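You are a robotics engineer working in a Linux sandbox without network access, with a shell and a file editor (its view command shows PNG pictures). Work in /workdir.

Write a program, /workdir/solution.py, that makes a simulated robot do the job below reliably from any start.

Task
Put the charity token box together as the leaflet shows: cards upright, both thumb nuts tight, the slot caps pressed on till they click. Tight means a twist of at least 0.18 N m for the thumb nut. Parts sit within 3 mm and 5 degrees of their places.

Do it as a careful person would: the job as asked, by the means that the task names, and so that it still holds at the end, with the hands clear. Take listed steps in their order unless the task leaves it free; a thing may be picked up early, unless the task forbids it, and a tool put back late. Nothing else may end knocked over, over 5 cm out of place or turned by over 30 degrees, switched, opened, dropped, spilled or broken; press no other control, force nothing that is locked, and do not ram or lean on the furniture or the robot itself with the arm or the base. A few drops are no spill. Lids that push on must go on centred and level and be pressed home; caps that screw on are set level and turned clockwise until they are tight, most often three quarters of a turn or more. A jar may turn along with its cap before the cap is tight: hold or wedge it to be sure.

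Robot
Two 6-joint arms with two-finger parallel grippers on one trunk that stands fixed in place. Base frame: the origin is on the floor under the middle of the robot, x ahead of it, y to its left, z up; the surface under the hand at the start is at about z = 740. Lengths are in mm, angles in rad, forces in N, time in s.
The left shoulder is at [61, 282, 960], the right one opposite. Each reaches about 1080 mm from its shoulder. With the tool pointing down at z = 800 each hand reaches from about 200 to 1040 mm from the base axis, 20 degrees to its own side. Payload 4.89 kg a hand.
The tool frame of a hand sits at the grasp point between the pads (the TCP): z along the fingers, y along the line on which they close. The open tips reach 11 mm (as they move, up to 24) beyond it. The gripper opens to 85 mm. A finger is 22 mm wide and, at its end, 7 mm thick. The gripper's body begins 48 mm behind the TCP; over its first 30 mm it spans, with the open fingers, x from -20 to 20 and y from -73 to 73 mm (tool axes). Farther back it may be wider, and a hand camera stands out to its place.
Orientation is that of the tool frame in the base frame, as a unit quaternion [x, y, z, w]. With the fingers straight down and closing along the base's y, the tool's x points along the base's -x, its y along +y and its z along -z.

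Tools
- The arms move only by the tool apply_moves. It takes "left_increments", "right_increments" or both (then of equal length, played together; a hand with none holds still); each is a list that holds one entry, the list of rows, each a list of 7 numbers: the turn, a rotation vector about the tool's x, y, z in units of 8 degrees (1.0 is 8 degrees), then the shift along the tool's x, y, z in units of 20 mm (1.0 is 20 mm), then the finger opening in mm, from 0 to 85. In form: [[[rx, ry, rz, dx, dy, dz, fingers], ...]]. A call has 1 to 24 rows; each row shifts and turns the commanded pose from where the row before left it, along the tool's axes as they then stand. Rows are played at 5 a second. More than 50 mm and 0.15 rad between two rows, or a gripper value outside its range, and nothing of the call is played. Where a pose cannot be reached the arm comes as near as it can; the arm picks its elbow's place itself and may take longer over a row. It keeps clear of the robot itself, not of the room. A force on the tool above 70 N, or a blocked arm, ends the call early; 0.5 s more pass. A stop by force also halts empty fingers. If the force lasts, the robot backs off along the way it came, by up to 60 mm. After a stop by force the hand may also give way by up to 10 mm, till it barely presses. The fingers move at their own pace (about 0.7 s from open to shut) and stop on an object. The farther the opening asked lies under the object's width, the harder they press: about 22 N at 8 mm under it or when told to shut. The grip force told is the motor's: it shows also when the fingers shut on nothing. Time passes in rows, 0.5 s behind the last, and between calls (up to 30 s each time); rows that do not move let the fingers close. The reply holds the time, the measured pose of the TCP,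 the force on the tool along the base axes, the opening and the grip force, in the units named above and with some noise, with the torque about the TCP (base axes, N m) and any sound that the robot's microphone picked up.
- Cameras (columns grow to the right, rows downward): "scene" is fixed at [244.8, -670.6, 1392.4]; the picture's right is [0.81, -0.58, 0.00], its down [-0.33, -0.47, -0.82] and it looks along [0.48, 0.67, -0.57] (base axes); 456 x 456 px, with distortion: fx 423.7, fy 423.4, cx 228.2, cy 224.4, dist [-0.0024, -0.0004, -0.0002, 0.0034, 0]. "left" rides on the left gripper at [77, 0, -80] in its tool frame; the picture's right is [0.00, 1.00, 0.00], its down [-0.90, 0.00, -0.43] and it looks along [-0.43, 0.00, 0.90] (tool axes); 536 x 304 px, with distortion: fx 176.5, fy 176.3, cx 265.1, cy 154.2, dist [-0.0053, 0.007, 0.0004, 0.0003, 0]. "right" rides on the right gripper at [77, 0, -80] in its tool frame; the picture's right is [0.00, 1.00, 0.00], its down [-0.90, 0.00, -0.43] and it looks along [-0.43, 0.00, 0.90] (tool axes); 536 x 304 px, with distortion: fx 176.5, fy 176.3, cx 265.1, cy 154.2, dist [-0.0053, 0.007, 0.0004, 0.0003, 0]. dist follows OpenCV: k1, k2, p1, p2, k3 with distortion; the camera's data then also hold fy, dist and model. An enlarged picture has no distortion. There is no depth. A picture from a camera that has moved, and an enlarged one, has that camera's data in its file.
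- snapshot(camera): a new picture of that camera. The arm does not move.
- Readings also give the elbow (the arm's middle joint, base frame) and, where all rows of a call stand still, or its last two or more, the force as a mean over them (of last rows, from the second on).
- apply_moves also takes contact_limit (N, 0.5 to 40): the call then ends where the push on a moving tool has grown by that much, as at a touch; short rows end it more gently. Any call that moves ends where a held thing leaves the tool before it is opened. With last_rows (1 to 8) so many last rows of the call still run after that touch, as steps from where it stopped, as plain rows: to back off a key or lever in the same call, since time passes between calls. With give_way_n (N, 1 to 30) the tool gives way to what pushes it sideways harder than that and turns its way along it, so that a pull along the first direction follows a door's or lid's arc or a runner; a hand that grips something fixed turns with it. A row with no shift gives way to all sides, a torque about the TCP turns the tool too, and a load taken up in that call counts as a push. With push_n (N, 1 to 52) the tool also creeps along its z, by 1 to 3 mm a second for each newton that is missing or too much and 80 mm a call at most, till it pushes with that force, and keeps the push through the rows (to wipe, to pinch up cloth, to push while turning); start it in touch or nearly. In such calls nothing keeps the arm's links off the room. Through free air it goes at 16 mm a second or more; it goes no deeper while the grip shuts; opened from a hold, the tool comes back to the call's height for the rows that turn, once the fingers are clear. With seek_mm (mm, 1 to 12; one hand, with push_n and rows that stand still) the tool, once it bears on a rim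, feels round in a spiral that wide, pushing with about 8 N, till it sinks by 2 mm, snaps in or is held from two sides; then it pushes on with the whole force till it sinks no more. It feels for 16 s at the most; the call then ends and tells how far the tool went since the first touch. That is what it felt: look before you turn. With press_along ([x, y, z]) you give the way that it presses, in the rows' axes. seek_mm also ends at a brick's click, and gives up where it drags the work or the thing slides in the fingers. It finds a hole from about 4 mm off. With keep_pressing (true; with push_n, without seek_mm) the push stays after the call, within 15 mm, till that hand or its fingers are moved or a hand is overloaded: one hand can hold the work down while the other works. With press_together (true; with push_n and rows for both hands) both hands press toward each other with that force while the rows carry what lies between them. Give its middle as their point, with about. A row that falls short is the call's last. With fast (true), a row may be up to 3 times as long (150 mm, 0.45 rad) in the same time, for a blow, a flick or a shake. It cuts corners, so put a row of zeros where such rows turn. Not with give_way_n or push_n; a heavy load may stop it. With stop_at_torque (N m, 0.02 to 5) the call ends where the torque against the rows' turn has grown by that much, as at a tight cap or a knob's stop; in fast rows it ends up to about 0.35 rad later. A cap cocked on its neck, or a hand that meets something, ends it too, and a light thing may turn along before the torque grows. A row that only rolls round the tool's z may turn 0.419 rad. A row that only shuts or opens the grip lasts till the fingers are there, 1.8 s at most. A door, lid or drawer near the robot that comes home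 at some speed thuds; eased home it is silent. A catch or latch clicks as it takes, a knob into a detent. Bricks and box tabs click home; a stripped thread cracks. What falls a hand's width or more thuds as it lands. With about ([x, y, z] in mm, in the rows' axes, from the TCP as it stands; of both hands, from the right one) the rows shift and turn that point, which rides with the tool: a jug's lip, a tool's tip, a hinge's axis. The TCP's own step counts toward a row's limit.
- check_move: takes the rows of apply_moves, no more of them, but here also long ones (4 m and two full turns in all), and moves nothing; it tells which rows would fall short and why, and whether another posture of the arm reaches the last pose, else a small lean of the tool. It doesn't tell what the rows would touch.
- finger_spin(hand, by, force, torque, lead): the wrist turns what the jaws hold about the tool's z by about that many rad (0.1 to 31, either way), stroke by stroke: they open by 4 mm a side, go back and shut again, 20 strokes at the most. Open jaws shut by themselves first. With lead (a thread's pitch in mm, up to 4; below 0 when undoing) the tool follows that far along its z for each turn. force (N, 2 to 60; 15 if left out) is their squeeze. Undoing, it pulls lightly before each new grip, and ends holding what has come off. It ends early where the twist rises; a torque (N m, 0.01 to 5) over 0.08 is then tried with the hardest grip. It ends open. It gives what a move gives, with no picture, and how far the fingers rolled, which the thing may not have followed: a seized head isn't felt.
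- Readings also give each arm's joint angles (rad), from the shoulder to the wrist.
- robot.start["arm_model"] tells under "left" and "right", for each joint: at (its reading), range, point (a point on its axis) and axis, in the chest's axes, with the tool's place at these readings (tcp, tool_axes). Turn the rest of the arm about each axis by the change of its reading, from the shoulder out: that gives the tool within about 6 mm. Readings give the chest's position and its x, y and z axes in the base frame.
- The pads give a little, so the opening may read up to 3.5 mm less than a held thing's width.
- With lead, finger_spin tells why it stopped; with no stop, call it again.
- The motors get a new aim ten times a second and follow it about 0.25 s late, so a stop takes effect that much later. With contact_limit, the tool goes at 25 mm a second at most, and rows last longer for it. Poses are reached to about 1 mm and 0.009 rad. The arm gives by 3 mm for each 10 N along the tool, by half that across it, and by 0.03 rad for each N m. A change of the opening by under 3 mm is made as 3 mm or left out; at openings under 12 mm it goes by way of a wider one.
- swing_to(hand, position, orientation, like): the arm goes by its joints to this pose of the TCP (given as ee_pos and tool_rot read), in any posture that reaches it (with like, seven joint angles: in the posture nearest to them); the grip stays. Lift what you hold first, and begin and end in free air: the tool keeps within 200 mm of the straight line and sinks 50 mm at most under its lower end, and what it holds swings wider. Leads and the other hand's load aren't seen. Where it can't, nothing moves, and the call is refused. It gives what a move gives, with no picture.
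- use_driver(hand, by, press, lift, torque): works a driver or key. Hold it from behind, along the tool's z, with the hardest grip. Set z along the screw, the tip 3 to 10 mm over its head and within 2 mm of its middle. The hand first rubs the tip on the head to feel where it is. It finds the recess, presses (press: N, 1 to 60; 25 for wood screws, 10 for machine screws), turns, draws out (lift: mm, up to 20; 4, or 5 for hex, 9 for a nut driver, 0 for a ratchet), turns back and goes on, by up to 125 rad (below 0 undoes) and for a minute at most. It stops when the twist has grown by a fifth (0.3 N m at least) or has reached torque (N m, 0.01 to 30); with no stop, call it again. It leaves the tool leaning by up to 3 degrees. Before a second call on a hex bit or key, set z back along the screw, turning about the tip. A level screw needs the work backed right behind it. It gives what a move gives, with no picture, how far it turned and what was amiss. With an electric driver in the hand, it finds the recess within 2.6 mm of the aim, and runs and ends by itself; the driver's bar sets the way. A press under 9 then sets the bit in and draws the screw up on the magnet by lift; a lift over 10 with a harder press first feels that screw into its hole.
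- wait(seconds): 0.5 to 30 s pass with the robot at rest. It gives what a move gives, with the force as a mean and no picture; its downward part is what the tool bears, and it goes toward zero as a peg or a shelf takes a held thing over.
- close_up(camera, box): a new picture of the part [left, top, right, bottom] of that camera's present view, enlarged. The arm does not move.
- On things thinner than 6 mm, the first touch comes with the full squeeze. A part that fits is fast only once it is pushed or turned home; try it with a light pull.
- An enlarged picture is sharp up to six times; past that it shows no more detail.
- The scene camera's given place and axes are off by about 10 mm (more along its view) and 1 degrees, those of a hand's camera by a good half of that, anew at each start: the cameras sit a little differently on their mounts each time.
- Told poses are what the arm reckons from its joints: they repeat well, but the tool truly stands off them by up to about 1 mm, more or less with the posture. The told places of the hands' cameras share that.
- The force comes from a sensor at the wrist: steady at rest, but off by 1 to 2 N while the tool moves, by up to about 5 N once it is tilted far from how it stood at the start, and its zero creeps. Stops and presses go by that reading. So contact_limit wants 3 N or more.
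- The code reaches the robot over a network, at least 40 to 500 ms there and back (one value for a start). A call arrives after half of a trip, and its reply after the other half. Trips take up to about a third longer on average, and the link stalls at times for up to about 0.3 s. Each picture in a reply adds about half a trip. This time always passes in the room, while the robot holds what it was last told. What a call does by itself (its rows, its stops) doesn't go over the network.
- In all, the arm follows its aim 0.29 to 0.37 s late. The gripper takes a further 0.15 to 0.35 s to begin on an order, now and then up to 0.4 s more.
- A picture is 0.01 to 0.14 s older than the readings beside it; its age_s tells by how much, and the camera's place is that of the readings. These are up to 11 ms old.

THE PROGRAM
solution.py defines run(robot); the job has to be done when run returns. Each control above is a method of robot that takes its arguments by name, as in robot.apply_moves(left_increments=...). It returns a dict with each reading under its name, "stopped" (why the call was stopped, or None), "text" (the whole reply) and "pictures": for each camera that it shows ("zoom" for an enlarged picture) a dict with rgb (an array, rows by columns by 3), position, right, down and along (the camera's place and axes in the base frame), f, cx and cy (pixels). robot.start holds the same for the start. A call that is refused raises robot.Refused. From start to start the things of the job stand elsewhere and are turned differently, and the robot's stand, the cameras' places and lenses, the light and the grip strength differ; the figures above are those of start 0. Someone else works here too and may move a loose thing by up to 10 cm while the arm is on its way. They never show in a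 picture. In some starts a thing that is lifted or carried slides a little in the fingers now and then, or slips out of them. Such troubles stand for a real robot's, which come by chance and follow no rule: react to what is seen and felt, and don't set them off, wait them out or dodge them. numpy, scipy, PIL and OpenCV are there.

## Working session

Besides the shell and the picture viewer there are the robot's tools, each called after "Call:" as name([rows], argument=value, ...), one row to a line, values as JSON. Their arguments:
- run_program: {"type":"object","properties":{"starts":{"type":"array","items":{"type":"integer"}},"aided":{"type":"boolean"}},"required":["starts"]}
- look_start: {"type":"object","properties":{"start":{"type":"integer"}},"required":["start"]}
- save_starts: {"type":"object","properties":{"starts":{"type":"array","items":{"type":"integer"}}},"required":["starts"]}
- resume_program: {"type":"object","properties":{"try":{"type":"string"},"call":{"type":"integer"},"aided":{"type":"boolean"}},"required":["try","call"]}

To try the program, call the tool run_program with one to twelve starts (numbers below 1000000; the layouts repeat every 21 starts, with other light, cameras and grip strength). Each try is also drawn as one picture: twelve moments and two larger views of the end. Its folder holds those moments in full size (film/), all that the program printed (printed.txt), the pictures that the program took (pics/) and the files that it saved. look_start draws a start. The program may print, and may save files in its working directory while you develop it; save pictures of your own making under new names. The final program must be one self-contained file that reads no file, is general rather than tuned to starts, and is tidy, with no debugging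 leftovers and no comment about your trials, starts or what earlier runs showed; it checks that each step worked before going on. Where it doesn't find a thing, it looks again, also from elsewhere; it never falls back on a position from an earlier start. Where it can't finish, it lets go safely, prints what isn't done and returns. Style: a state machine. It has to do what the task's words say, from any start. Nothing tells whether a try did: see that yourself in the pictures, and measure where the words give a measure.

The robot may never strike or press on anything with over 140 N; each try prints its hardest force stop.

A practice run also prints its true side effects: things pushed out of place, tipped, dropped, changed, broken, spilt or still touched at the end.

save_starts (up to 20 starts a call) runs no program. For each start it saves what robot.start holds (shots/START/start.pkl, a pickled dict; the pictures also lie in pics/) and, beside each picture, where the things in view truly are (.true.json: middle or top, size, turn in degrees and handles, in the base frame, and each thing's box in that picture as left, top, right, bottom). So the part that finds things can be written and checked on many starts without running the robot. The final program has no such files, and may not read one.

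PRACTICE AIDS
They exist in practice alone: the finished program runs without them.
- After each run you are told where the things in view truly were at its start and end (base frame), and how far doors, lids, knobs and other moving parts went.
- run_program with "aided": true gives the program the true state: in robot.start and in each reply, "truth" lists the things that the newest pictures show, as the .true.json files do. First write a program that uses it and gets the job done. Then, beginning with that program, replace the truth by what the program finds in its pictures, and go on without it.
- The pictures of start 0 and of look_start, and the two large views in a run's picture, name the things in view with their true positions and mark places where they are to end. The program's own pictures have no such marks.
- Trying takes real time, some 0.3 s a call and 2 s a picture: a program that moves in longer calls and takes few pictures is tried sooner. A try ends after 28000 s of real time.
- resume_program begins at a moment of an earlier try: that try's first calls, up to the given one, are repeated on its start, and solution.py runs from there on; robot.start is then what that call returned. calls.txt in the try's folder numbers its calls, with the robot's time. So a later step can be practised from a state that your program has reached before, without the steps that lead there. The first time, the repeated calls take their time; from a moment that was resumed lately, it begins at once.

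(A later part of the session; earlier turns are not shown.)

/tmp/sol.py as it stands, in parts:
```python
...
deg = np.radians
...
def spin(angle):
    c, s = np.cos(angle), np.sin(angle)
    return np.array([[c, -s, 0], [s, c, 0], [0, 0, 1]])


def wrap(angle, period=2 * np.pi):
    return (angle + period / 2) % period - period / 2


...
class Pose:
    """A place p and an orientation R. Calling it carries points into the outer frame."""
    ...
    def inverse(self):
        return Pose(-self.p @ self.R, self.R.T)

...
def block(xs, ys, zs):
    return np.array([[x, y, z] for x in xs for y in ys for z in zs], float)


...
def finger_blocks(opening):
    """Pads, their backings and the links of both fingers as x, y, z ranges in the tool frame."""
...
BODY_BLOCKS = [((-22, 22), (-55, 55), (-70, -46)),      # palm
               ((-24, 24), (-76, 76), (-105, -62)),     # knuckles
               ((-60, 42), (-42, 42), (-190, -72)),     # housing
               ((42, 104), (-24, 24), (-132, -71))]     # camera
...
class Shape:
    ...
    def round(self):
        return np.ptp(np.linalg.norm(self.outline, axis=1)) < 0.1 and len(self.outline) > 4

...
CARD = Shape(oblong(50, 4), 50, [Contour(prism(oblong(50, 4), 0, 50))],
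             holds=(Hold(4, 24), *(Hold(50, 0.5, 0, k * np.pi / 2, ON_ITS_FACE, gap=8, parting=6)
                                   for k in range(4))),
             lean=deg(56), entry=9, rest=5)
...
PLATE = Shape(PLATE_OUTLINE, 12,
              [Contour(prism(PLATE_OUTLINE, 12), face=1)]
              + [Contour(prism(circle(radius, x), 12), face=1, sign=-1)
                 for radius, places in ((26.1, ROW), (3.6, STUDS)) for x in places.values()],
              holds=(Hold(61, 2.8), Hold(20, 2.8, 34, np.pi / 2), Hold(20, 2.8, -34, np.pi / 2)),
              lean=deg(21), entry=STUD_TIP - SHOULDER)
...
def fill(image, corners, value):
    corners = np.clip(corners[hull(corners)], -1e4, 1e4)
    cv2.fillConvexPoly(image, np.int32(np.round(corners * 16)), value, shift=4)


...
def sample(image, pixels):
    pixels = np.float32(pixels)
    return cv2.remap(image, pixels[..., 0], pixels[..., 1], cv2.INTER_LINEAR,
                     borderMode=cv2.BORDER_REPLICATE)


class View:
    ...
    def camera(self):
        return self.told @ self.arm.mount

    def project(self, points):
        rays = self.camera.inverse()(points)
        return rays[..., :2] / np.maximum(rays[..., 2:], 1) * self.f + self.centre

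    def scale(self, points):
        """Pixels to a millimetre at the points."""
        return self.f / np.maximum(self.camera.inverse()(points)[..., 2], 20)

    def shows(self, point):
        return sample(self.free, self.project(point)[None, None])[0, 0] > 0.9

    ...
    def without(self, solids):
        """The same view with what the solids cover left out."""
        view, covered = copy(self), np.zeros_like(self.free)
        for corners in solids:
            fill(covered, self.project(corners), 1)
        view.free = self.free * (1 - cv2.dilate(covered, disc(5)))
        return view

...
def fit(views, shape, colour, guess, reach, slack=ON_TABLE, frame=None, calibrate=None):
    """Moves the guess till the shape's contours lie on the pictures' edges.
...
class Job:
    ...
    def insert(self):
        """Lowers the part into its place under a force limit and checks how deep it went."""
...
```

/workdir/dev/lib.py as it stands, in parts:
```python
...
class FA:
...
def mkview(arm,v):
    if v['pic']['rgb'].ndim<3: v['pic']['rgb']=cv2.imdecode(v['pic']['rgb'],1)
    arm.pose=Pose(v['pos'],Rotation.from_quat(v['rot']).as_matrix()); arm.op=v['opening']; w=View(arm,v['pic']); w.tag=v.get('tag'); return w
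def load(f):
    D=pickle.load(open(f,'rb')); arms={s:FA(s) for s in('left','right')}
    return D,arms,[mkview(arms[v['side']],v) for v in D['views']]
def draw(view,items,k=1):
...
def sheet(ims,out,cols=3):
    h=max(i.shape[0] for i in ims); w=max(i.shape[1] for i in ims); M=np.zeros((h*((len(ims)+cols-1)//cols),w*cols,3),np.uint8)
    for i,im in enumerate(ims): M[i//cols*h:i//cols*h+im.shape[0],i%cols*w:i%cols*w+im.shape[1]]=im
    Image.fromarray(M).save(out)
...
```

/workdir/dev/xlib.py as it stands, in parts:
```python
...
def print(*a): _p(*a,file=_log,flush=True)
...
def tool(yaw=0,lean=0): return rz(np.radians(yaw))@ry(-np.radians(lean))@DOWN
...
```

```bash
cd /workdir; grep -A24 -m1 "== red card" runs/019_start0/log.txt | cut -c1-190; grep -A16 -m1 "== yellow card" runs/019_start1/log.txt | tail -9| cut -c1-190
```

```text
== red card from [ 930.69 -210.38  745.  ] right lean 0/0 w 4 cost 9 cpu 0.0
  [locate] #93 t=169.7
    fit SOCKETS green #96 sup=0.58 at=[797.62   7.14 740.  ] d=[0.23 0.13 0.  ] r=[-0.   -0.    0.47] TRUE-est=[-0.6 -0.1 -0.5] yaw-0.6 tilt0
  [pick] #96 t=173.4
    fit CARD red #98 sup=0.95 at=[ 930.63 -210.78  745.  ] d=[ 0.71  0.44 -0.  ] r=[ 0.    0.   -0.46] TRUE-est=[-0.6 -0.2  0. ] yaw0.3 tilt0
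    #100 apply_moves t=180.5 ['contact_limit'] p=[930.5, -210.7, 793.2] F=[0.0, -0.3, 0.3] T=[0.06, -0.01, 0.01] op=21.7 
  [carry] #101 t=182.2
    route 17 rows, heights [16, 43, 43, 52, 52, 52] cpu 0.1
  [align] #102 t=186.5
    fit SOCKETS green #103 sup=0.58 at=[796.49   8.21 740.  ] d=[-0.9  1.2  0. ] r=[-0.   -0.   -0.53] TRUE-est=[ 0.5 -1.2 -0.5] yaw0.4 tilt0
    fit SOCKETS green #104 sup=0.85 at=[797.89   7.47 740.01] d=[0.5  0.46 0.01] r=[-0.   -0.   -0.09] TRUE-est=[-0.9 -0.5 -0.5] yaw-0.1 tilt0
    fit CARD red #103 sup=0.90 at=[753.09 -59.51 787.6 ] d=[-1.26 -0.38 -3.  ] r=[ 0.18  0.42 -0.13] TRUE-est=[-0.1 -1.6 -2.6] yaw-0.1 tilt0
    fit CARD red #103 sup=0.71 at=[752.97 -59.23 774.88] d=[-1.53 -0.29  3.72] r=[ 0.14  0.3  -0.35] TRUE-est=[ 0.  -1.9 10.1] yaw-0.3 tilt0
    fit CARD red #103 sup=0.69 at=[753.07 -59.43 774.58] d=[-1.34 -0.37 -1.98] r=[ 0.16  0.11 -0.18] TRUE-est=[-0.1 -1.6 10.4] yaw-0.2 tilt0
  [insert] #104 t=186.5
    #107 apply_moves t=192.5 ['contact_limit'] p=[753.4, -61.6, 805.8] F=[0.0, 0.4, 1.4] T=[-0.02, -0.02, 0.02] op=3.8 stopped in row 7 (right hand): TOUCH
  [align] #108 t=193.8
    fit SOCKETS green #109 sup=0.59 at=[796.56   8.17 740.  ] d=[-0.84  1.17  0.  ] r=[-0.   -0.   -0.49] TRUE-est=[ 0.4 -1.2 -0.5] yaw0.3 tilt0
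    fit SOCKETS green #110 sup=0.80 at=[797.79   7.3  740.01] d=[0.39 0.3  0.01] r=[-0.   -0.   -0.03] TRUE-est=[-0.8 -0.3 -0.5] yaw-0.1 tilt0
    fit CARD red #109 sup=0.84 at=[753.33 -60.78 780.31] d=[-0.26  0.48  0.01] r=[-0.25  0.04  0.12] TRUE-est=[ 0.5 -2.1 -2.3] yaw-0.5 tilt1
    fit CARD red #109 sup=0.76 at=[753.23 -60.91 774.23] d=[-0.13  0.58  0.1 ] r=[-0.27  0.94  0.1 ] TRUE-est=[ 0.6 -2.3  3.8] yaw-0.5 tilt1
    fit CARD red #109 sup=0.77 at=[753.25 -60.66 773.97] d=[-0.46  0.62 -5.64] r=[-0.28  0.3   0.09] TRUE-est=[ 0.6 -2.3  4. ] yaw-0.5 tilt1
  [insert] #110 t=193.8
    #113 apply_moves t=198.4 ['contact_limit'] p=[754.2, -62.2, 815.5] F=[0.1, 0.1, -0.2] T=[0.01, 0.0, -0.01] op=3.8 stopped in row 3 (right hand): TOUCH
  [align] #114 t=199.4
  [align] #77 t=140.1
    fit SOCKETS green #78 sup=0.66 at=[817.06  48.34 740.  ] d=[-1.31  0.47  0.  ] r=[-0.    0.    0.23] TRUE-est=[ 1.9 -0.3 -0.5] yaw-0.6 tilt0
    fit SOCKETS green #79 sup=0.79 at=[818.25  48.09 740.  ] d=[-0.12  0.21  0.  ] r=[ 0.   -0.   -0.04] TRUE-est=[ 0.7 -0.1 -0.5] yaw-0.4 tilt0
    fit CARD yellow #78 sup=0.93 at=[775.8   55.05 787.38] d=[-1.22  0.07 -1.57] r=[0.02 0.12 0.12] TRUE-est=[ 0.2 -2.  -2.4] yaw0.9 tilt0
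    fit CARD yellow #78 sup=0.91 at=[775.93  54.75 787.17] d=[-0.98 -0.11 -7.35] r=[0.08 0.25 0.33] TRUE-est=[ 0.1 -1.8 -2.2] yaw1.2 tilt0
    fit CARD yellow #78 sup=0.55 at=[775.55  56.71 774.24] d=[-2.83  0.5  -0.41] r=[-0.16 -1.61 -0.41] TRUE-est=[ 0.4 -2.9 10.8] yaw0.4 tilt0
  [insert] #79 t=140.1
    #82 apply_moves t=144.7 ['contact_limit'] p=[774.4, 51.8, 814.7] F=[0.3, 0.5, 1.6] T=[0.05, 0.01, 0.01] op=4.2 stopped in row 3 (right hand): TOUCH
  [align] #83 t=145.7
```

```bash
cd /workdir; ls runs/017_start3 runs/019_start12 runs/019_start12/film; for r in 016_start25 017_start{2,3,5,7,11} 019_start{4,9,12,13}; do echo $r $(grep -A12 "^== top plate\|^== RELAY PLATE" runs/$r/log.txt | grep "^==" | cut -c1-90); done; python3 - <<'P'
import json,glob
for s in range(20):
    for f in glob.glob(f'/workdir/shots/{s}/pics/*.true.json'):
        d=json.load(open(f)); d=d if isinstance(d,list) else d.get('things',d)
        t=[t for t in d if 'plate' in t['name']]
        if t: print(s,t[0]['centre'],t[0]['yaw'], end=' | '); break
print(t)
P
```

```text
runs/017_start3:
calls.txt
film.png
log.txt
printed.txt
solution.py

runs/019_start12:
calls.txt
data.pkl
film
film.png
log.txt
pics
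printed.txt
solution.py

runs/019_start12/film:
00_0s.png
01_37s.png
02_68s.png
03_126s.png
04_165s.png
05_238s.png
06_304s.png
07_429s.png
08_537s.png
09_880s.png
10_1049s.png
11_1177s.png
016_start25 == top plate from [917.17 73.15 740. ] left lean 5 w 61 cost 63 cpu 0.1
017_start2 == RELAY PLATE white to [660. 440.] from [753.74 312.16 739.95] left lean 0 w 20 cost 43 c == top plate from [659.93 439.54 740. ] left lean 15 w 61 cost 47 cpu 0.1 == left thumb nut from [ 702.24 -212.55 740. ] left lean 0 w 27.5 cost 20 cpu 0.4
017_start3 == RELAY PLATE white to [700. 100.] from [803.42 171. 740.07] left lean 0 w 20 cost 44 c == top plate from [699.88 100.11 740. ] left lean 15 w 61 cost 47 cpu 0.1
017_start5 == top plate from [686.96 340.78 739.99] left lean 5 w 61 cost 31 cpu 0.1 == left thumb nut from [766.53 -4.6 740. ] left lean 0 w 27.5 cost 19 cpu 0.5
017_start7 == top plate from [843. 192.98 740.06] left lean 20 w 61 cost 56 cpu 0.1 == left thumb nut from [ 695.28 -125.57 740. ] left lean 0 w 27.5 cost 20 cpu 0.5
017_start11 == RELAY PLATE white to [680. -20.] from [859.41 229.4 739.99] left lean 0 w 20 cost 46 c == top plate from [679.67 -20.02 740. ] left lean 0 w 61 cost 49 cpu 0.1
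019_start4 == top plate from [917.33 73.51 740. ] left lean 5/5 w 61 cost 63 cpu 0.1
019_start9 == RELAY PLATE white to [740. 120.] tilt 0 from [902.55 182.57 739.97] left lean 0/0 w 20 == top plate from [740.22 120.05 740. ] right lean 15/15 w 61 cost 48 cpu 0.1
019_start12 == top plate from [671.49 287.42 739.97] left lean 5/5 w 61 cost 31 cpu 0.1
019_start13 == top plate from [838.99 336.91 739.96] left lean 0/0 w 61 cost 23 cpu 0.1
0 [773.0, 216.0, 746.0] -3.0 | 1 [868.0, 246.0, 746.0] -5.0 | 2 [754.0, 312.0, 746.0] 7.0 | 3 [803.0, 171.0, 746.0] 0.0 | 4 [918.0, 73.0, 746.0] -81.0 | 5 [688.0, 341.0, 746.0] 91.0 | 6 [943.0, 140.0, 746.0] -77.0 | 7 [843.0, 192.0, 746.0] -1.0 | 8 [866.0, 304.0, 746.0] 1.0 | 9 [903.0, 181.0, 746.0] -2.0 | 10 [865.0, 387.0, 746.0] 2.0 | 11 [859.0, 229.0, 746.0] 1.0 | 12 [672.0, 288.0, 746.0] 98.0 | 13 [838.0, 337.0, 746.0] -7.0 | 14 [884.0, 277.0, 746.0] -15.0 | 15 [886.0, 205.0, 746.0] 1.0 | 16 [952.0, 154.0, 746.0] 100.0 | 17 [845.0, 223.0, 746.0] -5.0 | 18 [797.0, 219.0, 746.0] 10.0 | 19 [1008.0, 157.0, 746.0] -101.0 | [{'name': 'top plate', 'centre': [1008.0, 157.0, 746.0], 'size': [298.0, 61.0, 12.0], 'yaw': -101.0, 'tilt': 0, 'foot_top_z': [740.0, 752.0], 'box': [79, 182, 184, 272]}]
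```

View /workdir/runs/019_start12/film.png

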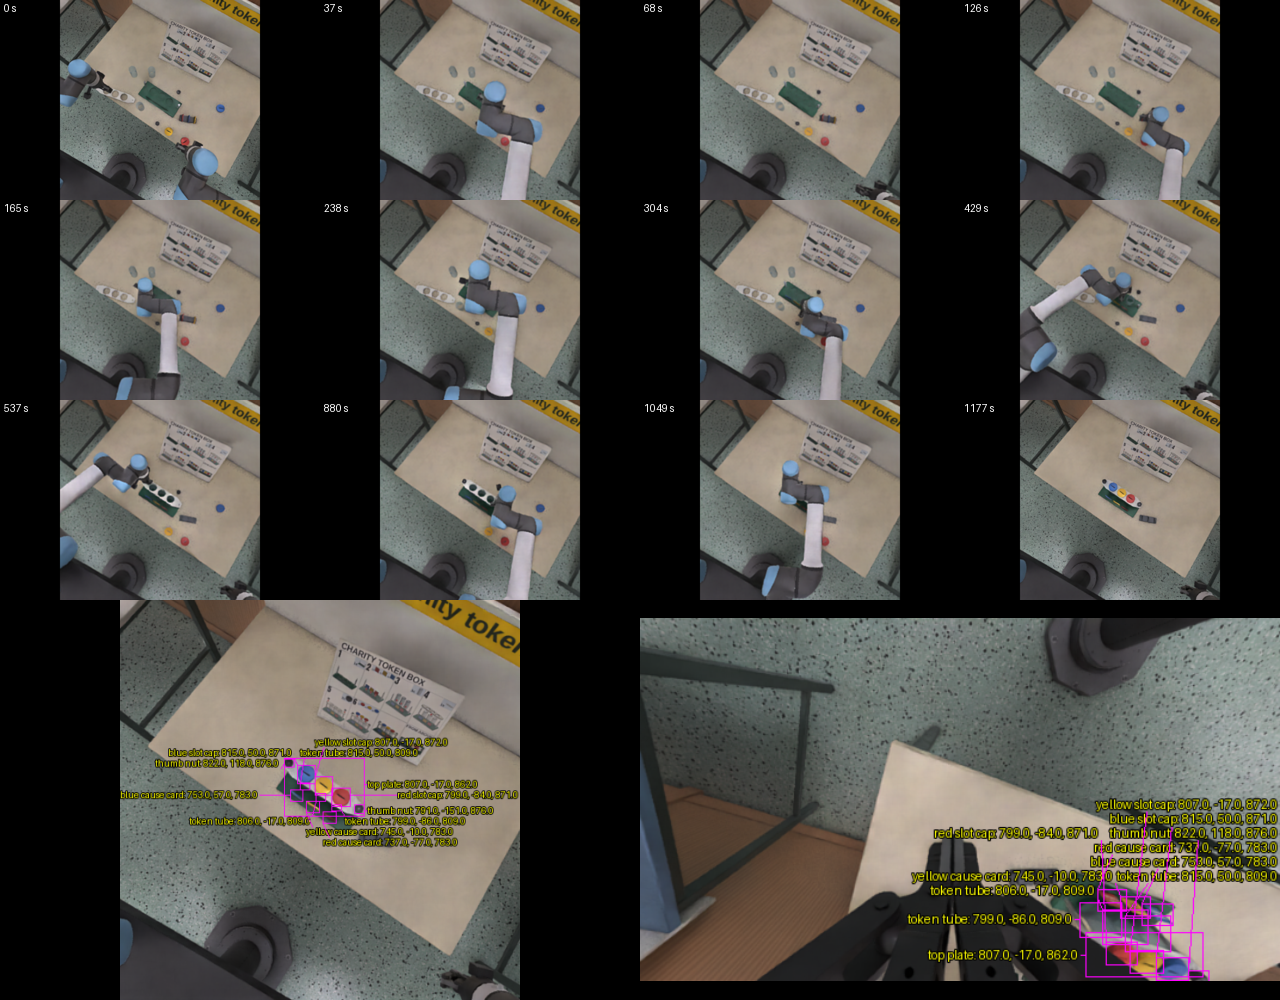

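```bash
cd /workdir; cat > dev/pl.py <<'P'
import sys; sys.path.insert(0,'/workdir/dev')
from lib import *
acc={k:[0,0] for k in('top','+y','-y')}; best={k:[] for k in acc}
xs=np.arange(-160,160,.25)
G={'top':np.dstack([*np.meshgrid(xs,np.arange(40,-40,-.25)),np.full((320,len(xs)),12.)]),}
for k,s in(('+y',1),('-y',-1)):
    X,Z=np.meshgrid(xs,np.arange(18,-6,-.25)); G[k]=np.dstack([X,s*np.interp(abs(X),[106,149],[30.5,14]),Z])
for run in ['019_start4','019_start9','019_start12','019_start13','019_start6','019_start0','019_start1','019_start8']:
    D,arms,views=load(f'runs/{run}/data.pkl')
    for s,(p,R) in D['mounts'].items(): arms[s].mount=Pose(p,R)
    for v,d in zip(views,D['views']):
        T=[t for t in d['truth'] if 'plate' in t['name']]
        if not T or T[0]['centre'][2]>750: continue
        t=T[0]; pose=Pose([*t['centre'][:2],740],spin(deg(t['yaw'])))
        if not v.shows(pose.p) and d['state']!='pick': continue
        pose,s=fit([v],PLATE,'white',pose,3)
        if s<.7: continue
        for k,g in G.items():
            P=pose(g); at=v.project(P); sight=pose.inverse()(v.camera.p)-g; sight/=np.linalg.norm(sight,axis=-1,keepdims=True)
            c=np.maximum(sight[...,2] if k=='top' else sight[...,1]*(1 if k=='+y' else -1),0)
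            w=(sample(v.free,at)*(c*v.scale(P))**3)[...,None]; acc[k][0]+=w*sample(v.rgb,at); acc[k][1]+=w
    del D,views
sheet([np.uint8(a/(w+1e-9)) for a,w in acc.values()],'view/pl.png',1)
im=np.array(Image.open('view/pl.png')); Image.fromarray(np.r_[im[:416],im[640:736]]).save('view/pl.png')
P
python3 dev/pl.py; ls view | tr '\n' ' '
```

```text
a.png b.png b1.png c2.png c3.png d1.png d2.png n1.png pl.png rel_17.png rel_25.png rel_26.png rel_29.png rel_33.png rel_34.png rel_40.png rel_7.png scenes0.png scenes1.png t2.png v.png v1.png 
```

View /workdir/view/pl.png

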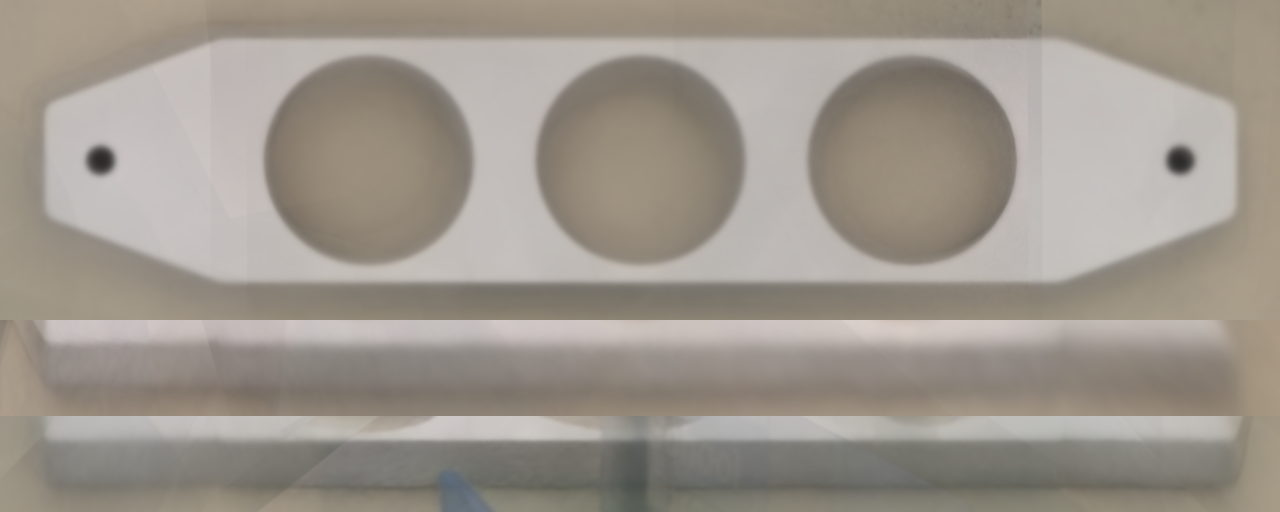

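```bash
cd /workdir; cat > dev/c5.py <<'P'
import sys; sys.path.insert(0,'/workdir/dev')
from lib import *
ims=[]
for run,n in (('019_start0',103),('019_start1',78)):
    D,arms,views=load(f'runs/{run}/data.pkl')
    for s,(p,R) in D['mounts'].items(): arms[s].mount=Pose(p,R)
    i=[k for k,v in enumerate(D['views']) if v['n']==n][0]
    for j in (i,i+1):
        F=[f for f in D['fits'] if j in f['views']][:2]
        ims.append(np.uint8(255*(draw(views[j],[(getattr(sol,f['shape']),f['colour'],Pose(*f['pose'])) for f in F],1.6)/255)**.7))
sheet(ims,'view/v.png',2)
P
python3 dev/c5.py
```

```text
(no output)
```

View /workdir/view/v.png

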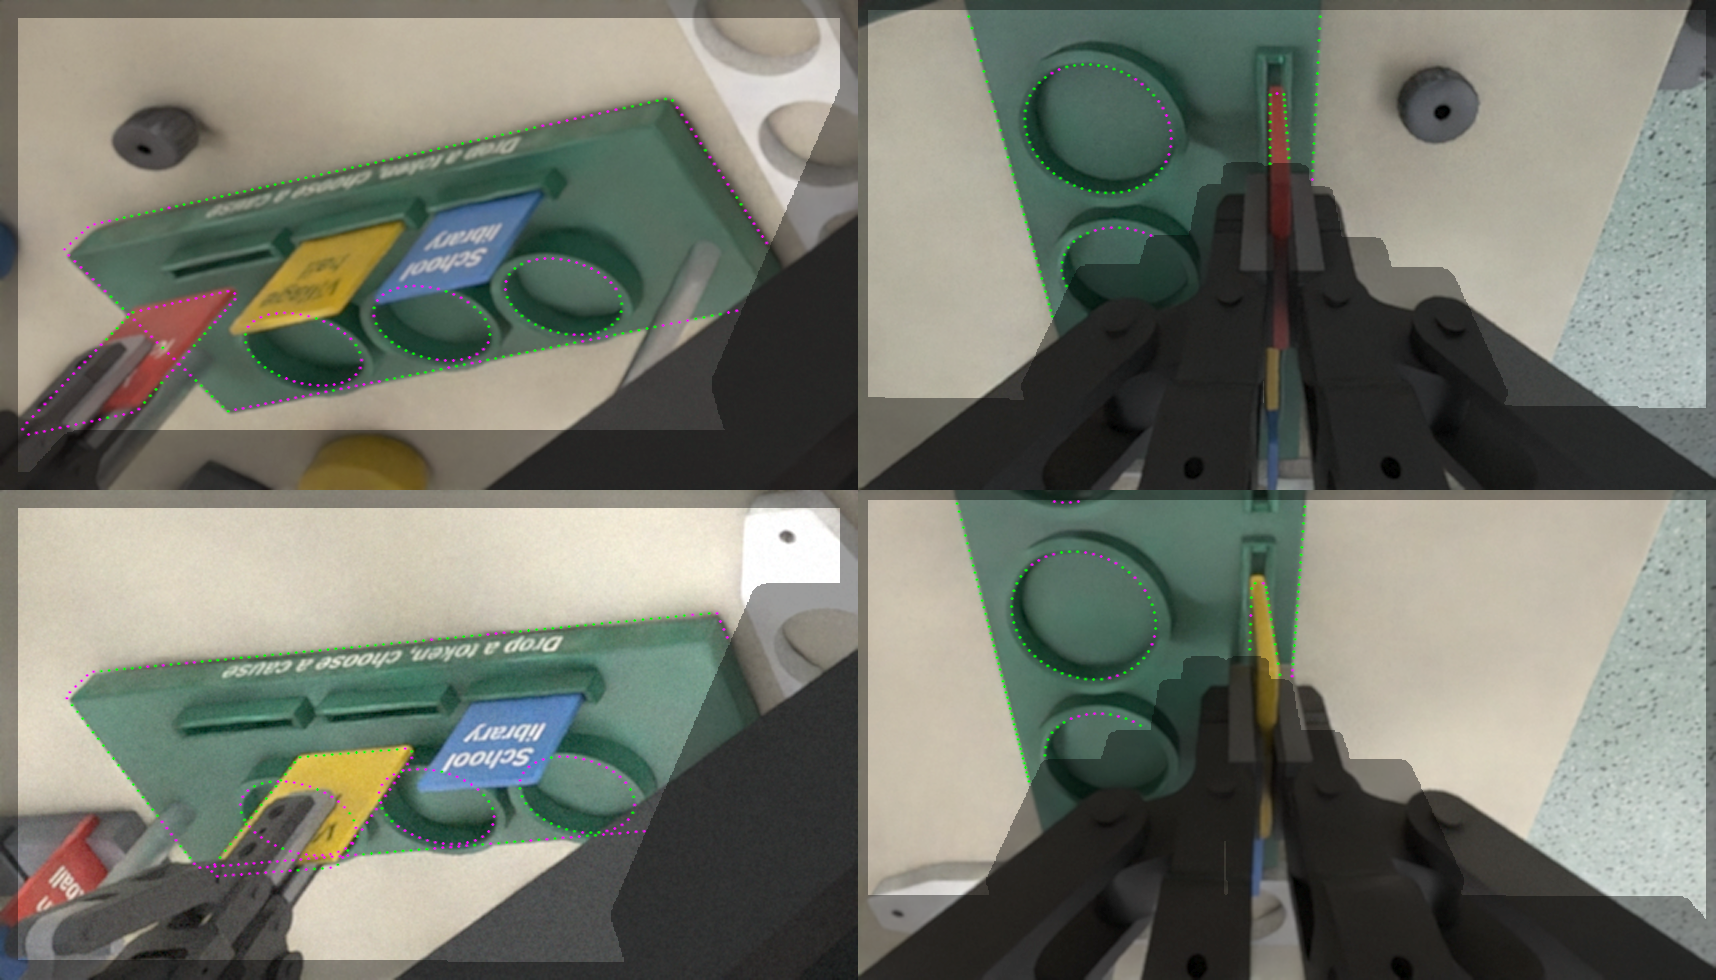

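```bash
cd /workdir; cat > dev/c6.py <<'P'
"extract the held-part cases from runs into one small pickle"
import sys; sys.path.insert(0,'/workdir/dev')
from lib import *
out=[]
for d in sorted(glob.glob(sys.argv[1])):
    D=pickle.load(open(d+'/data.pkl','rb')); F=D['fits']; cnt={}; lastv=None
    ref=[f for f in F if f['state']=='calibrate'][-1]; ref=Pose(*ref['pose']); ref=Pose([*ref.p[:2],740],spin(wrap(ref.yaw+np.pi/2,np.pi)-np.pi/2))
    for i,f in enumerate(F):
        if f['state']=='align' and f['shape']=='CARD' and f['views']!=lastv:
            lastv=f['views']; cnt[f['colour']]=cnt.get(f['colour'],0)+1
            if cnt[f['colour']]==1: g0=f['guess']; t0=D['views'][f['views'][0]]
            if cnt[f['colour']] in(1,2,4,9,20):
                out.append(dict(run=d[-11:],n=cnt[f['colour']],colour=f['colour'],views=[D['views'][k] for k in f['views']],mounts=D['mounts'],guess=g0,tool0=(t0['pos'],t0['rot']),base=(ref.p,ref.R)))
pickle.dump(out,open(sys.argv[2],'wb')); print(len(out))
P
python3 dev/c6.py 'runs/019*' dev/cards19.pkl
cat > dev/c7.py <<'P'
import sys; sys.path.insert(0,'/workdir/dev')
from lib import *
def cases(f):
  for c in pickle.load(open(f,'rb')):
    arms={s:FA(s) for s in('left','right')}
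    for s,(p,R) in c['mounts'].items(): arms[s].mount=Pose(p,R)
    own,side=[mkview(arms[v['side']],v) for v in c['views']]
    T={t['name']:t for v in c['views'] for t in v['truth']}; t=T[c['colour']+' cause card']
    g=own.tool@Pose(c['tool0'][0],Rotation.from_quat(c['tool0'][1]).as_matrix()).inverse()@Pose(*c['guess'])
    side=side.without(own.tool(block(*r)) for r in finger_blocks(own.opening)+BODY_BLOCKS)
    yield c,own,side,t,g,Pose(*c['base'])
if __name__=='__main__':
  for c,own,side,t,g,base in cases('dev/cards19.pkl'):
    if c['n']>1: continue
    def err(p): return (t['centre']-p(CARD.middle))@base.R
    fr=own.tool@Pose([0,0,10])
    gap=copy(own); gap.free=own.free.copy(); fill(gap.free,own.project(own.tool(block([-40,40],[-1.2,1.2],[-10,24]))),1)
    a=fit([gap],CARD,c['colour'],g,8,(3,.7,3,.01,.005,.02),fr); b=fit([side],CARD,c['colour'],g,10,(3,.1,3,.01,.08,.02),fr)
    print(c['run'][-7:],c['colour'][0],own.arm.side[0],'guess',err(g).round(1),'own',err(a[0]).round(1),'side',err(b[0]).round(1),f"{b[1]:.2f} tilt {np.degrees(b[0].tilt):.1f}",t['tilt'])
P
python3 dev/c7.py
```

```text
55
_start0 b r guess [1.4 0.5 0.3] own [0.6 0.2 0.8] side [ 1.   0.5 -0.6] 1.00 tilt 1.0 0
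_start0 y r guess [-0.6  0.9 -5.9] own [-0.9  0.4 -5.8] side [ 1.7  0.9 -1.1] 1.00 tilt 0.5 0
_start0 r r guess [0.2 0.2 0.4] own [ 0.6 -0.   0.4] side [ 0.6  0.2 -1. ] 1.00 tilt 0.7 0
_start1 b r guess [-0.4 -0.1 -0.1] own [-1.3  0.1  0.6] side [-1.  -0.1  0.2] 1.00 tilt 0.3 0
_start1 y r guess [0.7 0.3 0.2] own [0.5 0.3 0.7] side [ 0.9  0.3 -0.2] 1.00 tilt 0.3 0
start10 b l guess [-0.5  0.1 -0.1] own [-0.7  0.7  0.7] side [-2.   0.1 -0.4] 1.00 tilt 0.5 0
start10 y r guess [ 0.7 -1.2 -0.1] own [ 0.3 -1.   0.6] side [-0.1 -1.2 -0.2] 1.00 tilt 0.7 0
start10 r l guess [-0.5  0.3 -0.6] own [-0.8  0.1 -0.5] side [-3.2  0.2 -2.4] 1.00 tilt 0.6 1
start12 b r guess [ 0.4 -0.3 -0. ] own [-0.7 -0.2  0.3] side [-0.6 -0.3  0. ] 1.00 tilt 0.2 0
start12 y r guess [-1. -0. -0.] own [-0.   0.3  0.5] side [-0.8 -0.  -0. ] 1.00 tilt 0.5 0
start12 r r guess [ 0.5  0.  -0.4] own [0.7 0.1 0.3] side [ 0.4  0.  -0.8] 1.00 tilt 0.9 0
start13 b r guess [ 0.8 -0.4 -0.1] own [-0.5 -0.1  0.2] side [ 0.1 -0.4 -1.3] 0.93 tilt 0.5 0
start13 y r guess [0.6 1.  0.1] own [0.6 0.4 0.8] side [ 2.2  1.  -2.4] 1.00 tilt 0.3 0
start13 r r guess [-0.6  0.7  0. ] own [0.6 0.7 0.4] side [ 1.7  0.7 -2. ] 1.00 tilt 0.1 0
start26 b l guess [-0.1  0.1 -0.1] own [ 0.1 -0.  -0.1] side [ 1.   0.1 -0. ] 1.00 tilt 0.2 0
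start26 y l guess [-0.2 -0.3 -0. ] own [ 0.3 -0.6  0. ] side [ 0.8 -0.3 -0.1] 1.00 tilt 0.7 0
start26 r l guess [-0.5  0.4 -0.2] own [0.3 0.5 0.8] side [-0.1  0.4 -0.1] 1.00 tilt 0.2 1
_start4 b r guess [-0.9 -0.1 -0.6] own [-1.2 -0.4  0.3] side [ 0.3 -0.2 -0.9] 1.00 tilt 0.3 0
_start4 y r guess [-0.2 -1.2 -0.3] own [ 0.3 -0.8  0.1] side [-0.6 -1.2  0.1] 1.00 tilt 0.8 1
_start4 r r guess [-0.1 -0.6 -0.3] own [ 0.4 -0.6  0.2] side [ 0.3 -0.6 -0.3] 1.00 tilt 0.2 1
_start6 b r guess [-0.3 -0.5  0.1] own [-1.4 -0.5  0.7] side [ 0.6 -0.5 -0.9] 1.00 tilt 0.2 0
_start6 y r guess [ 0.8 -0.8  0.4] own [ 0.6 -0.7  0.4] side [ 1.4 -0.8 -0.8] 1.00 tilt 0.4 0
_start6 r r guess [ 0.2 -0.8  0. ] own [-0.8 -2.1 -0.2] side [ 0.1 -0.8  0. ] 0.94 tilt 2.0 1
_start8 b r guess [0.2 0.4 0.1] own [0.6 0.3 0.9] side [0.2 0.4 0.1] 0.00 tilt 0.2 0
_start8 y r guess [ 0.4 -0.1 -0.6] own [-0.  -0.   0.1] side [-0.3 -0.1 -0.9] 0.45 tilt 0.8 0
_start9 b r guess [-0.1  0.7 -0.1] own [0.  0.6 1.2] side [-0.   0.7 -1.9] 0.21 tilt 0.5 0
_start9 y r guess [-0.4  0.1  0.2] own [ 0.8 -0.3  1. ] side [-0.4  0.1  0.2] 0.00 tilt 0.1 0
_start9 r r guess [-0.1 -0.3  0.2] own [ 0.8 -0.4  1.6] side [-0.1 -0.3  0.2] 0.00 tilt 0.3 1
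```

```bash
cd /workdir/dev; ls; wc -l src/*; cat src/p1_geom.py src/p2_arm.py
```

```text
b1.py
ba.pkl
ba.py
build.sh
c1.py
c2.py
c3.py
c5.py
c6.py
c7.py
cards19.pkl
col.py
d1.py
d2.py
ed.py
lg.sh
lib.py
mont.py
n1.py
n2.py
n3.py
off.py
pl.py
probe.py
rect.py
shape.py
shape2.py
shape3.py
src
src_v1
sum.sh
t1.py
t2.py
t3.py
tab.py
tab.txt
tab2.py
v.py
x1.py
x2.py
x3.py
x4.py
x5.py
x6.py
x7.py
xlib.py
  107 src/p1_geom.py
  206 src/p2_arm.py
  176 src/p3_shapes.py
  374 src/p4_vision.py
  170 src/p5_plan.py
  524 src/p6_job.py
 1557 total
"""Puts the charity token box together: cards, tubes, top plate, thumb nuts, slot caps.

The hand cameras find the parts by colour and measure them by their edges. Each part is planned,
picked, measured in the fingers, set in under a force limit and looked at again. Parts that no
arm can take straight to their place are first moved to a free spot. `Job` is the state machine.

Lengths are in mm, angles in rad, forces in N; places are in the robot's base frame.
"""
from copy import copy
from dataclasses import dataclass
from functools import cache, cached_property, partial

import cv2
import numpy as np
from scipy import ndimage
from scipy.spatial.transform import Rotation

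deg = np.radians

TABLE = 740.0                       # height of the table top
AREA = (520, 1200, -720, 800)       # x and y range of the table that is searched
CLEAR = TABLE + 160                 # all that travels stays above this height
UP = np.array([0.0, 0.0, 1.0])
DOWN = np.diag([-1.0, 1.0, -1.0])   # tool pointing down, camera on the robot's side


# ---------------------------------------------------------------------------------- geometry

def turn(rotvec):
    return Rotation.from_rotvec(rotvec).as_matrix()


def rotvec(R):
    return Rotation.from_matrix(R).as_rotvec()


def spin(angle):
    c, s = np.cos(angle), np.sin(angle)
    return np.array([[c, -s, 0], [s, c, 0], [0, 0, 1]])


def wrap(angle, period=2 * np.pi):
    return (angle + period / 2) % period - period / 2


def swing(a, b):
    """The shortest turn from direction a to direction b, as a rotation vector."""
    axis = np.cross(a, b)
    size = np.linalg.norm(axis)
    return axis * np.arctan2(size, a @ b) / max(size, 1e-12)


class Pose:
    """A place p and an orientation R. Calling it carries points into the outer frame."""

    def __init__(self, p=(0, 0, 0), R=np.eye(3)):
        self.p, self.R = np.array(p, float), np.array(R, float)

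    def __matmul__(self, other):
        return Pose(self(other.p), self.R @ other.R)

    def __call__(self, points):
        return np.asarray(points) @ self.R.T + self.p

    def inverse(self):
        return Pose(-self.p @ self.R, self.R.T)

    def shifted(self, by):
        return Pose(self.p + by, self.R)

    def raised(self, by):
        return self.shifted(by * UP)

    def turned(self, by):
        return Pose(self.p, turn(by) @ self.R)

    @property
    def yaw(self):
        return np.arctan2(self.R[1, 0], self.R[0, 0])

    @property
    def tilt(self):
        return np.arccos(np.clip(self.R[2, 2], -1, 1))


def circle(radius, x=0.0, y=0.0, corners=48):
    a = np.linspace(0, 2 * np.pi, corners, endpoint=False)
    return np.c_[x + radius * np.cos(a), y + radius * np.sin(a)]


def oblong(length, width, x=0.0, y=0.0):
    return np.array([[1, 1], [-1, 1], [-1, -1], [1, -1]]) * [length / 2, width / 2] + [x, y]


def prism(outline, *heights):
    """The corners of a flat outline at each of the heights."""
    return np.vstack([np.c_[outline, np.full(len(outline), z)] for z in heights])


def block(xs, ys, zs):
    return np.array([[x, y, z] for x in xs for y in ys for z in zs], float)


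def hull(points):
    """Indices of the convex hull of points in a plane, in order."""
    return cv2.convexHull(np.float32(points), returnPoints=False).ravel()


# -------------------------------------------------------------------------------------- arms

def fingertip(opening):
    """How far the fingertips reach beyond the TCP."""
    return np.interp(opening, [0, 10, 28, 50, 60, 72, 85], [24, 24.2, 23.6, 20.9, 19, 15.7, 11])


def finger_blocks(opening):
    """Pads, their backings and the links of both fingers as x, y, z ranges in the tool frame."""
    w, tip = opening / 2, fingertip(opening)
    one = [((-11, 11), (w, w + 7), (tip - 38, tip)),
           ((-8, 8), (w, w + 13), (tip - 40, tip - 6)),
           ((-14, 14), (w, w + 20), (tip - 56, tip - 32)),
           ((-14, 14), (w, w + 31), (tip - 62, tip - 40))]
    return [(xs, (side * ys[0], side * ys[1]), zs) for xs, ys, zs in one for side in (1, -1)]


BODY_BLOCKS = [((-22, 22), (-55, 55), (-70, -46)),      # palm
               ((-24, 24), (-76, 76), (-105, -62)),     # knuckles
               ((-60, 42), (-42, 42), (-190, -72)),     # housing
               ((42, 104), (-24, 24), (-132, -71))]     # camera
NOTHING = np.empty((0, 3))
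CAMERA = Pose([77, 0, -80], turn([0, -deg(25.5), 0]) @ spin(deg(90)))   # in the tool frame


@cache
def hand_points(opening):
    """Points all through the hand, in the tool frame."""
    return np.vstack([block(*(np.linspace(a, b, int(abs(b - a) / spacing) + 2) for a, b in ranges))
                      for blocks, spacing in ((finger_blocks(opening), 9), (BODY_BLOCKS, 17))
                      for ranges in blocks])


def backed_off(tool, corners, gap=15):
    """The tool, drawn up in the plane of its jaws till its tips are that far past the corners."""
    way = UP - tool.R[2, 1] * tool.R[:, 1]
    way /= np.linalg.norm(way)
    tips = tool(block([-11, 11], [0], [fingertip(0)]))
    return tool.shifted(way * (gap + max(25, np.max(corners @ way) - np.min(tips @ way))))


class Arm:
    """One arm: what it can reach, how it moves and what its camera sees."""

    STRETCH = 812       # farthest distance from the shoulder to the first wrist joint
    ROLL = 2.8          # farthest roll of the tool from the arm's plane

    def __init__(self, link, side):
        self.link, self.side = link, side
        self.sign = 1 if side == "left" else -1
        self.shoulder = np.add(link.reading["chest position"], [60, 420 * self.sign, 0])
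        self.home = Pose([500, 520 * self.sign, 1060], spin(deg(-15) * self.sign) @ DOWN)
        self.lens = link.robot.start["pictures"][side]
        self.mount = Pose()     # the camera's true place in the frame of its told place
        self.asked = 85.0       # the opening last asked for
        self.load = NOTHING     # points of what it holds, in the tool frame

    def read(self, name):
        return self.link.reading[f"{self.side}_{name}"]

    @property
    def pose(self):
        return Pose(self.read("ee_pos"), Rotation.from_quat(self.read("tool_rot")).as_matrix())

    def posture(self, p, R):
        """For tool poses: the wrist's three joints from the hand inward, and the tool's roll."""
        outer = p - 242 * R[..., 2]
        x, y, _ = np.moveaxis(outer - self.shoulder, -1, 0)
        bearing = np.arctan2(y, x) + self.sign * np.arcsin(134 / np.maximum(np.hypot(x, y), 134))
        across = np.stack([-np.sin(bearing), np.cos(bearing), 0 * bearing], axis=-1)
        ahead = np.cross(R[..., 2], across)
        ahead /= np.linalg.norm(ahead, axis=-1, keepdims=True)
        middle = outer - 100 * ahead
        roll = np.arctan2(-np.sum(R[..., 1] * ahead, -1), -np.sum(R[..., 0] * ahead, -1))
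        return (outer, middle, middle + 134 * self.sign * across), roll

    def stretch(self, p, R):
        return np.linalg.norm(self.posture(p, R)[0][2] - self.shoulder, axis=-1)

    def bearing(self, point):
        """The yaw at which the tool is not rolled when it points down at the point."""
        return -self.posture(point, DOWN)[1]

    def angles(self, tool):
        """The tool's yaw, counted the way the wrist can get there, and its lean as a turn."""
        lean = swing(-UP, tool.R[:, 2])
        about = self.bearing(tool.p) + self.posture(tool.p, tool.R)[1]
        return about + wrap(Pose(R=turn(-lean) @ tool.R @ DOWN).yaw - about), lean

    def outward(self, point):
        """The axis about which the tool leans away from the shoulder."""
        x, y, _ = point - self.shoulder
        return np.array([y, -x, 0]) / np.hypot(x, y)

    def eased(self, tool):
        """The pose, leaning outward and then drawn in as far as it takes to reach it."""
        axis = self.outward(tool.p)
        while (stretch := self.stretch(tool.p, tool.R)) > self.STRETCH:
            leaning = tool.turned(axis * deg(0.5))
            if self.stretch(leaning.p, leaning.R) < stretch - 0.3:
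                tool = leaning
            else:
                tool = tool.shifted(np.cross(axis, UP) * 3)
        return tool

    def between(self, start, end, step=45, bow=0.0):
        """Reachable poses one row apart from start to end, bowed aside by a share of the way."""
        (yaw0, lean0), (yaw1, lean1) = self.angles(start), self.angles(end)
        way, turning = end.p - start.p, np.linalg.norm(lean1 - lean0 + (yaw1 - yaw0) * UP)
        count = int(max(np.linalg.norm(way) * np.hypot(1, 2.2 * bow) / step, turning / 0.13)) + 1
        return [self.eased(Pose(start.p + t * way + bow * np.sin(np.pi * t) * np.cross(way, UP),
                                turn(lean0 + t * (lean1 - lean0))
                                @ spin(yaw0 + t * (yaw1 - yaw0)) @ DOWN))
                for t in np.arange(1, count + 1) / count]

    def play(self, rows, **options):
        rows = [[float(v) for v in row] + [float(self.asked)] for row in rows]
        return self.link.call("apply_moves", **{f"{self.side}_increments": [rows]}, **options)

    def follow(self, poses, **options):
        """Moves through the poses; tells why it stopped early, if it did."""
        rows, last = [], self.pose
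        for pose in poses:
            roll, way = rotvec(last.R.T @ pose.R), pose.p - last.p
            count = int(max(np.linalg.norm(roll) / 0.145, np.linalg.norm(way) / 49)) + 1
            for i in range(count):
                axes = last.R @ turn(roll * i / count)
                rows.append(np.r_[roll / deg(8), way @ axes / 20] / count)
            last = pose
        for first in range(0, len(rows), 24):
            stopped = self.play(rows[first:first + 24], **options)["stopped"]
            if stopped:
                return stopped
        return None

    def move(self, goal, step=45, **options):
        return self.follow(self.between(self.pose, goal, step), **options)

    def aloft(self, tool):
        """The pose, raised till the hand and what it holds are clear of all on the table."""
        lowest = self.eased(tool)(np.r_[hand_points(0.0), self.load])[:, 2].min()
        return tool.raised(max(0.0, CLEAR - lowest))

    def travel(self, goal):
        """Goes up, across and down to the goal."""
        corners = [self.pose, self.aloft(self.pose), self.aloft(goal), goal]
        return self.follow([pose for a, b in zip(corners, corners[1:])
                            for pose in self.between(a, b)])

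    def grip(self, opening):
        """Asks for an opening and tells the opening that the fingers came to."""
        self.asked = min(opening, 85.0)
        self.play([np.zeros(6)])
        return self.read("opening")

    def push(self, force, rows, **options):
        """Pushes straight down."""
        down = [float(v) for v in -self.pose.R[2]]
        self.play(np.zeros((rows, 6)), push_n=force, press_along=down, **options)

    def park(self):
        if np.linalg.norm(self.pose.p - self.home.p) > 10:
            self.travel(self.home)
            self.grip(0)

    def viewpoint(self, point, distance, roll, slant):
        """A pose that has the point in the part of the picture that the fingers leave free."""
        axis, yaw = self.outward(point), self.bearing(point) + np.clip(roll, -2.6, 2.6)
        for angle in deg(np.arange(60)):
            R = turn(axis * angle) @ spin(yaw) @ turn([0, -slant, 0]) @ DOWN
            tool = Pose(point - R @ (CAMERA.p + distance * np.array([-0.2, 0, 0.98])), R)
            if self.stretch(tool.p, tool.R) <= self.STRETCH:
                break
        return self.eased(tool)

    def look(self, points=None):
        """An enlarged picture that takes in the points, or a wide one."""
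        height, width = self.lens["rgb"].shape[:2]
        middle, half = np.array([width / 2, 0.0]), 0.32 * width
        if points is not None:
            rays = (self.pose @ CAMERA @ self.mount).inverse()(points)
            pixels = rays[:, :2] / np.maximum(rays[:, 2:], 1) * self.lens["f"]
            pixels = np.clip(pixels + [self.lens["cx"], self.lens["cy"]], 0, [width, height])
            middle = (pixels.min(0) + pixels.max(0)) / 2
            half = np.clip(np.max(np.ptp(pixels, axis=0) * [1, width / height]) / 2, 50, width / 2)
        half = half * np.array([1, height / width])
        middle = np.clip(middle, half, [width, height] - half)
        box = [int(round(v)) for v in (*(middle - half), *(middle + half))]
        return View(self, self.link.call("close_up", camera=self.side, box=box)["pictures"]["zoom"])


class Link:
    """The calls to the robot, and its newest readings."""

    def __init__(self, robot):
        self.robot, self.reading = robot, robot.start
        self.heard = ""

    def call(self, name, **arguments):
        reply = getattr(self.robot, name)(**arguments)
        if "left_ee_pos" in reply:
            self.reading = reply
        self.heard += str(reply.get("heard") or "")
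        return reply
```

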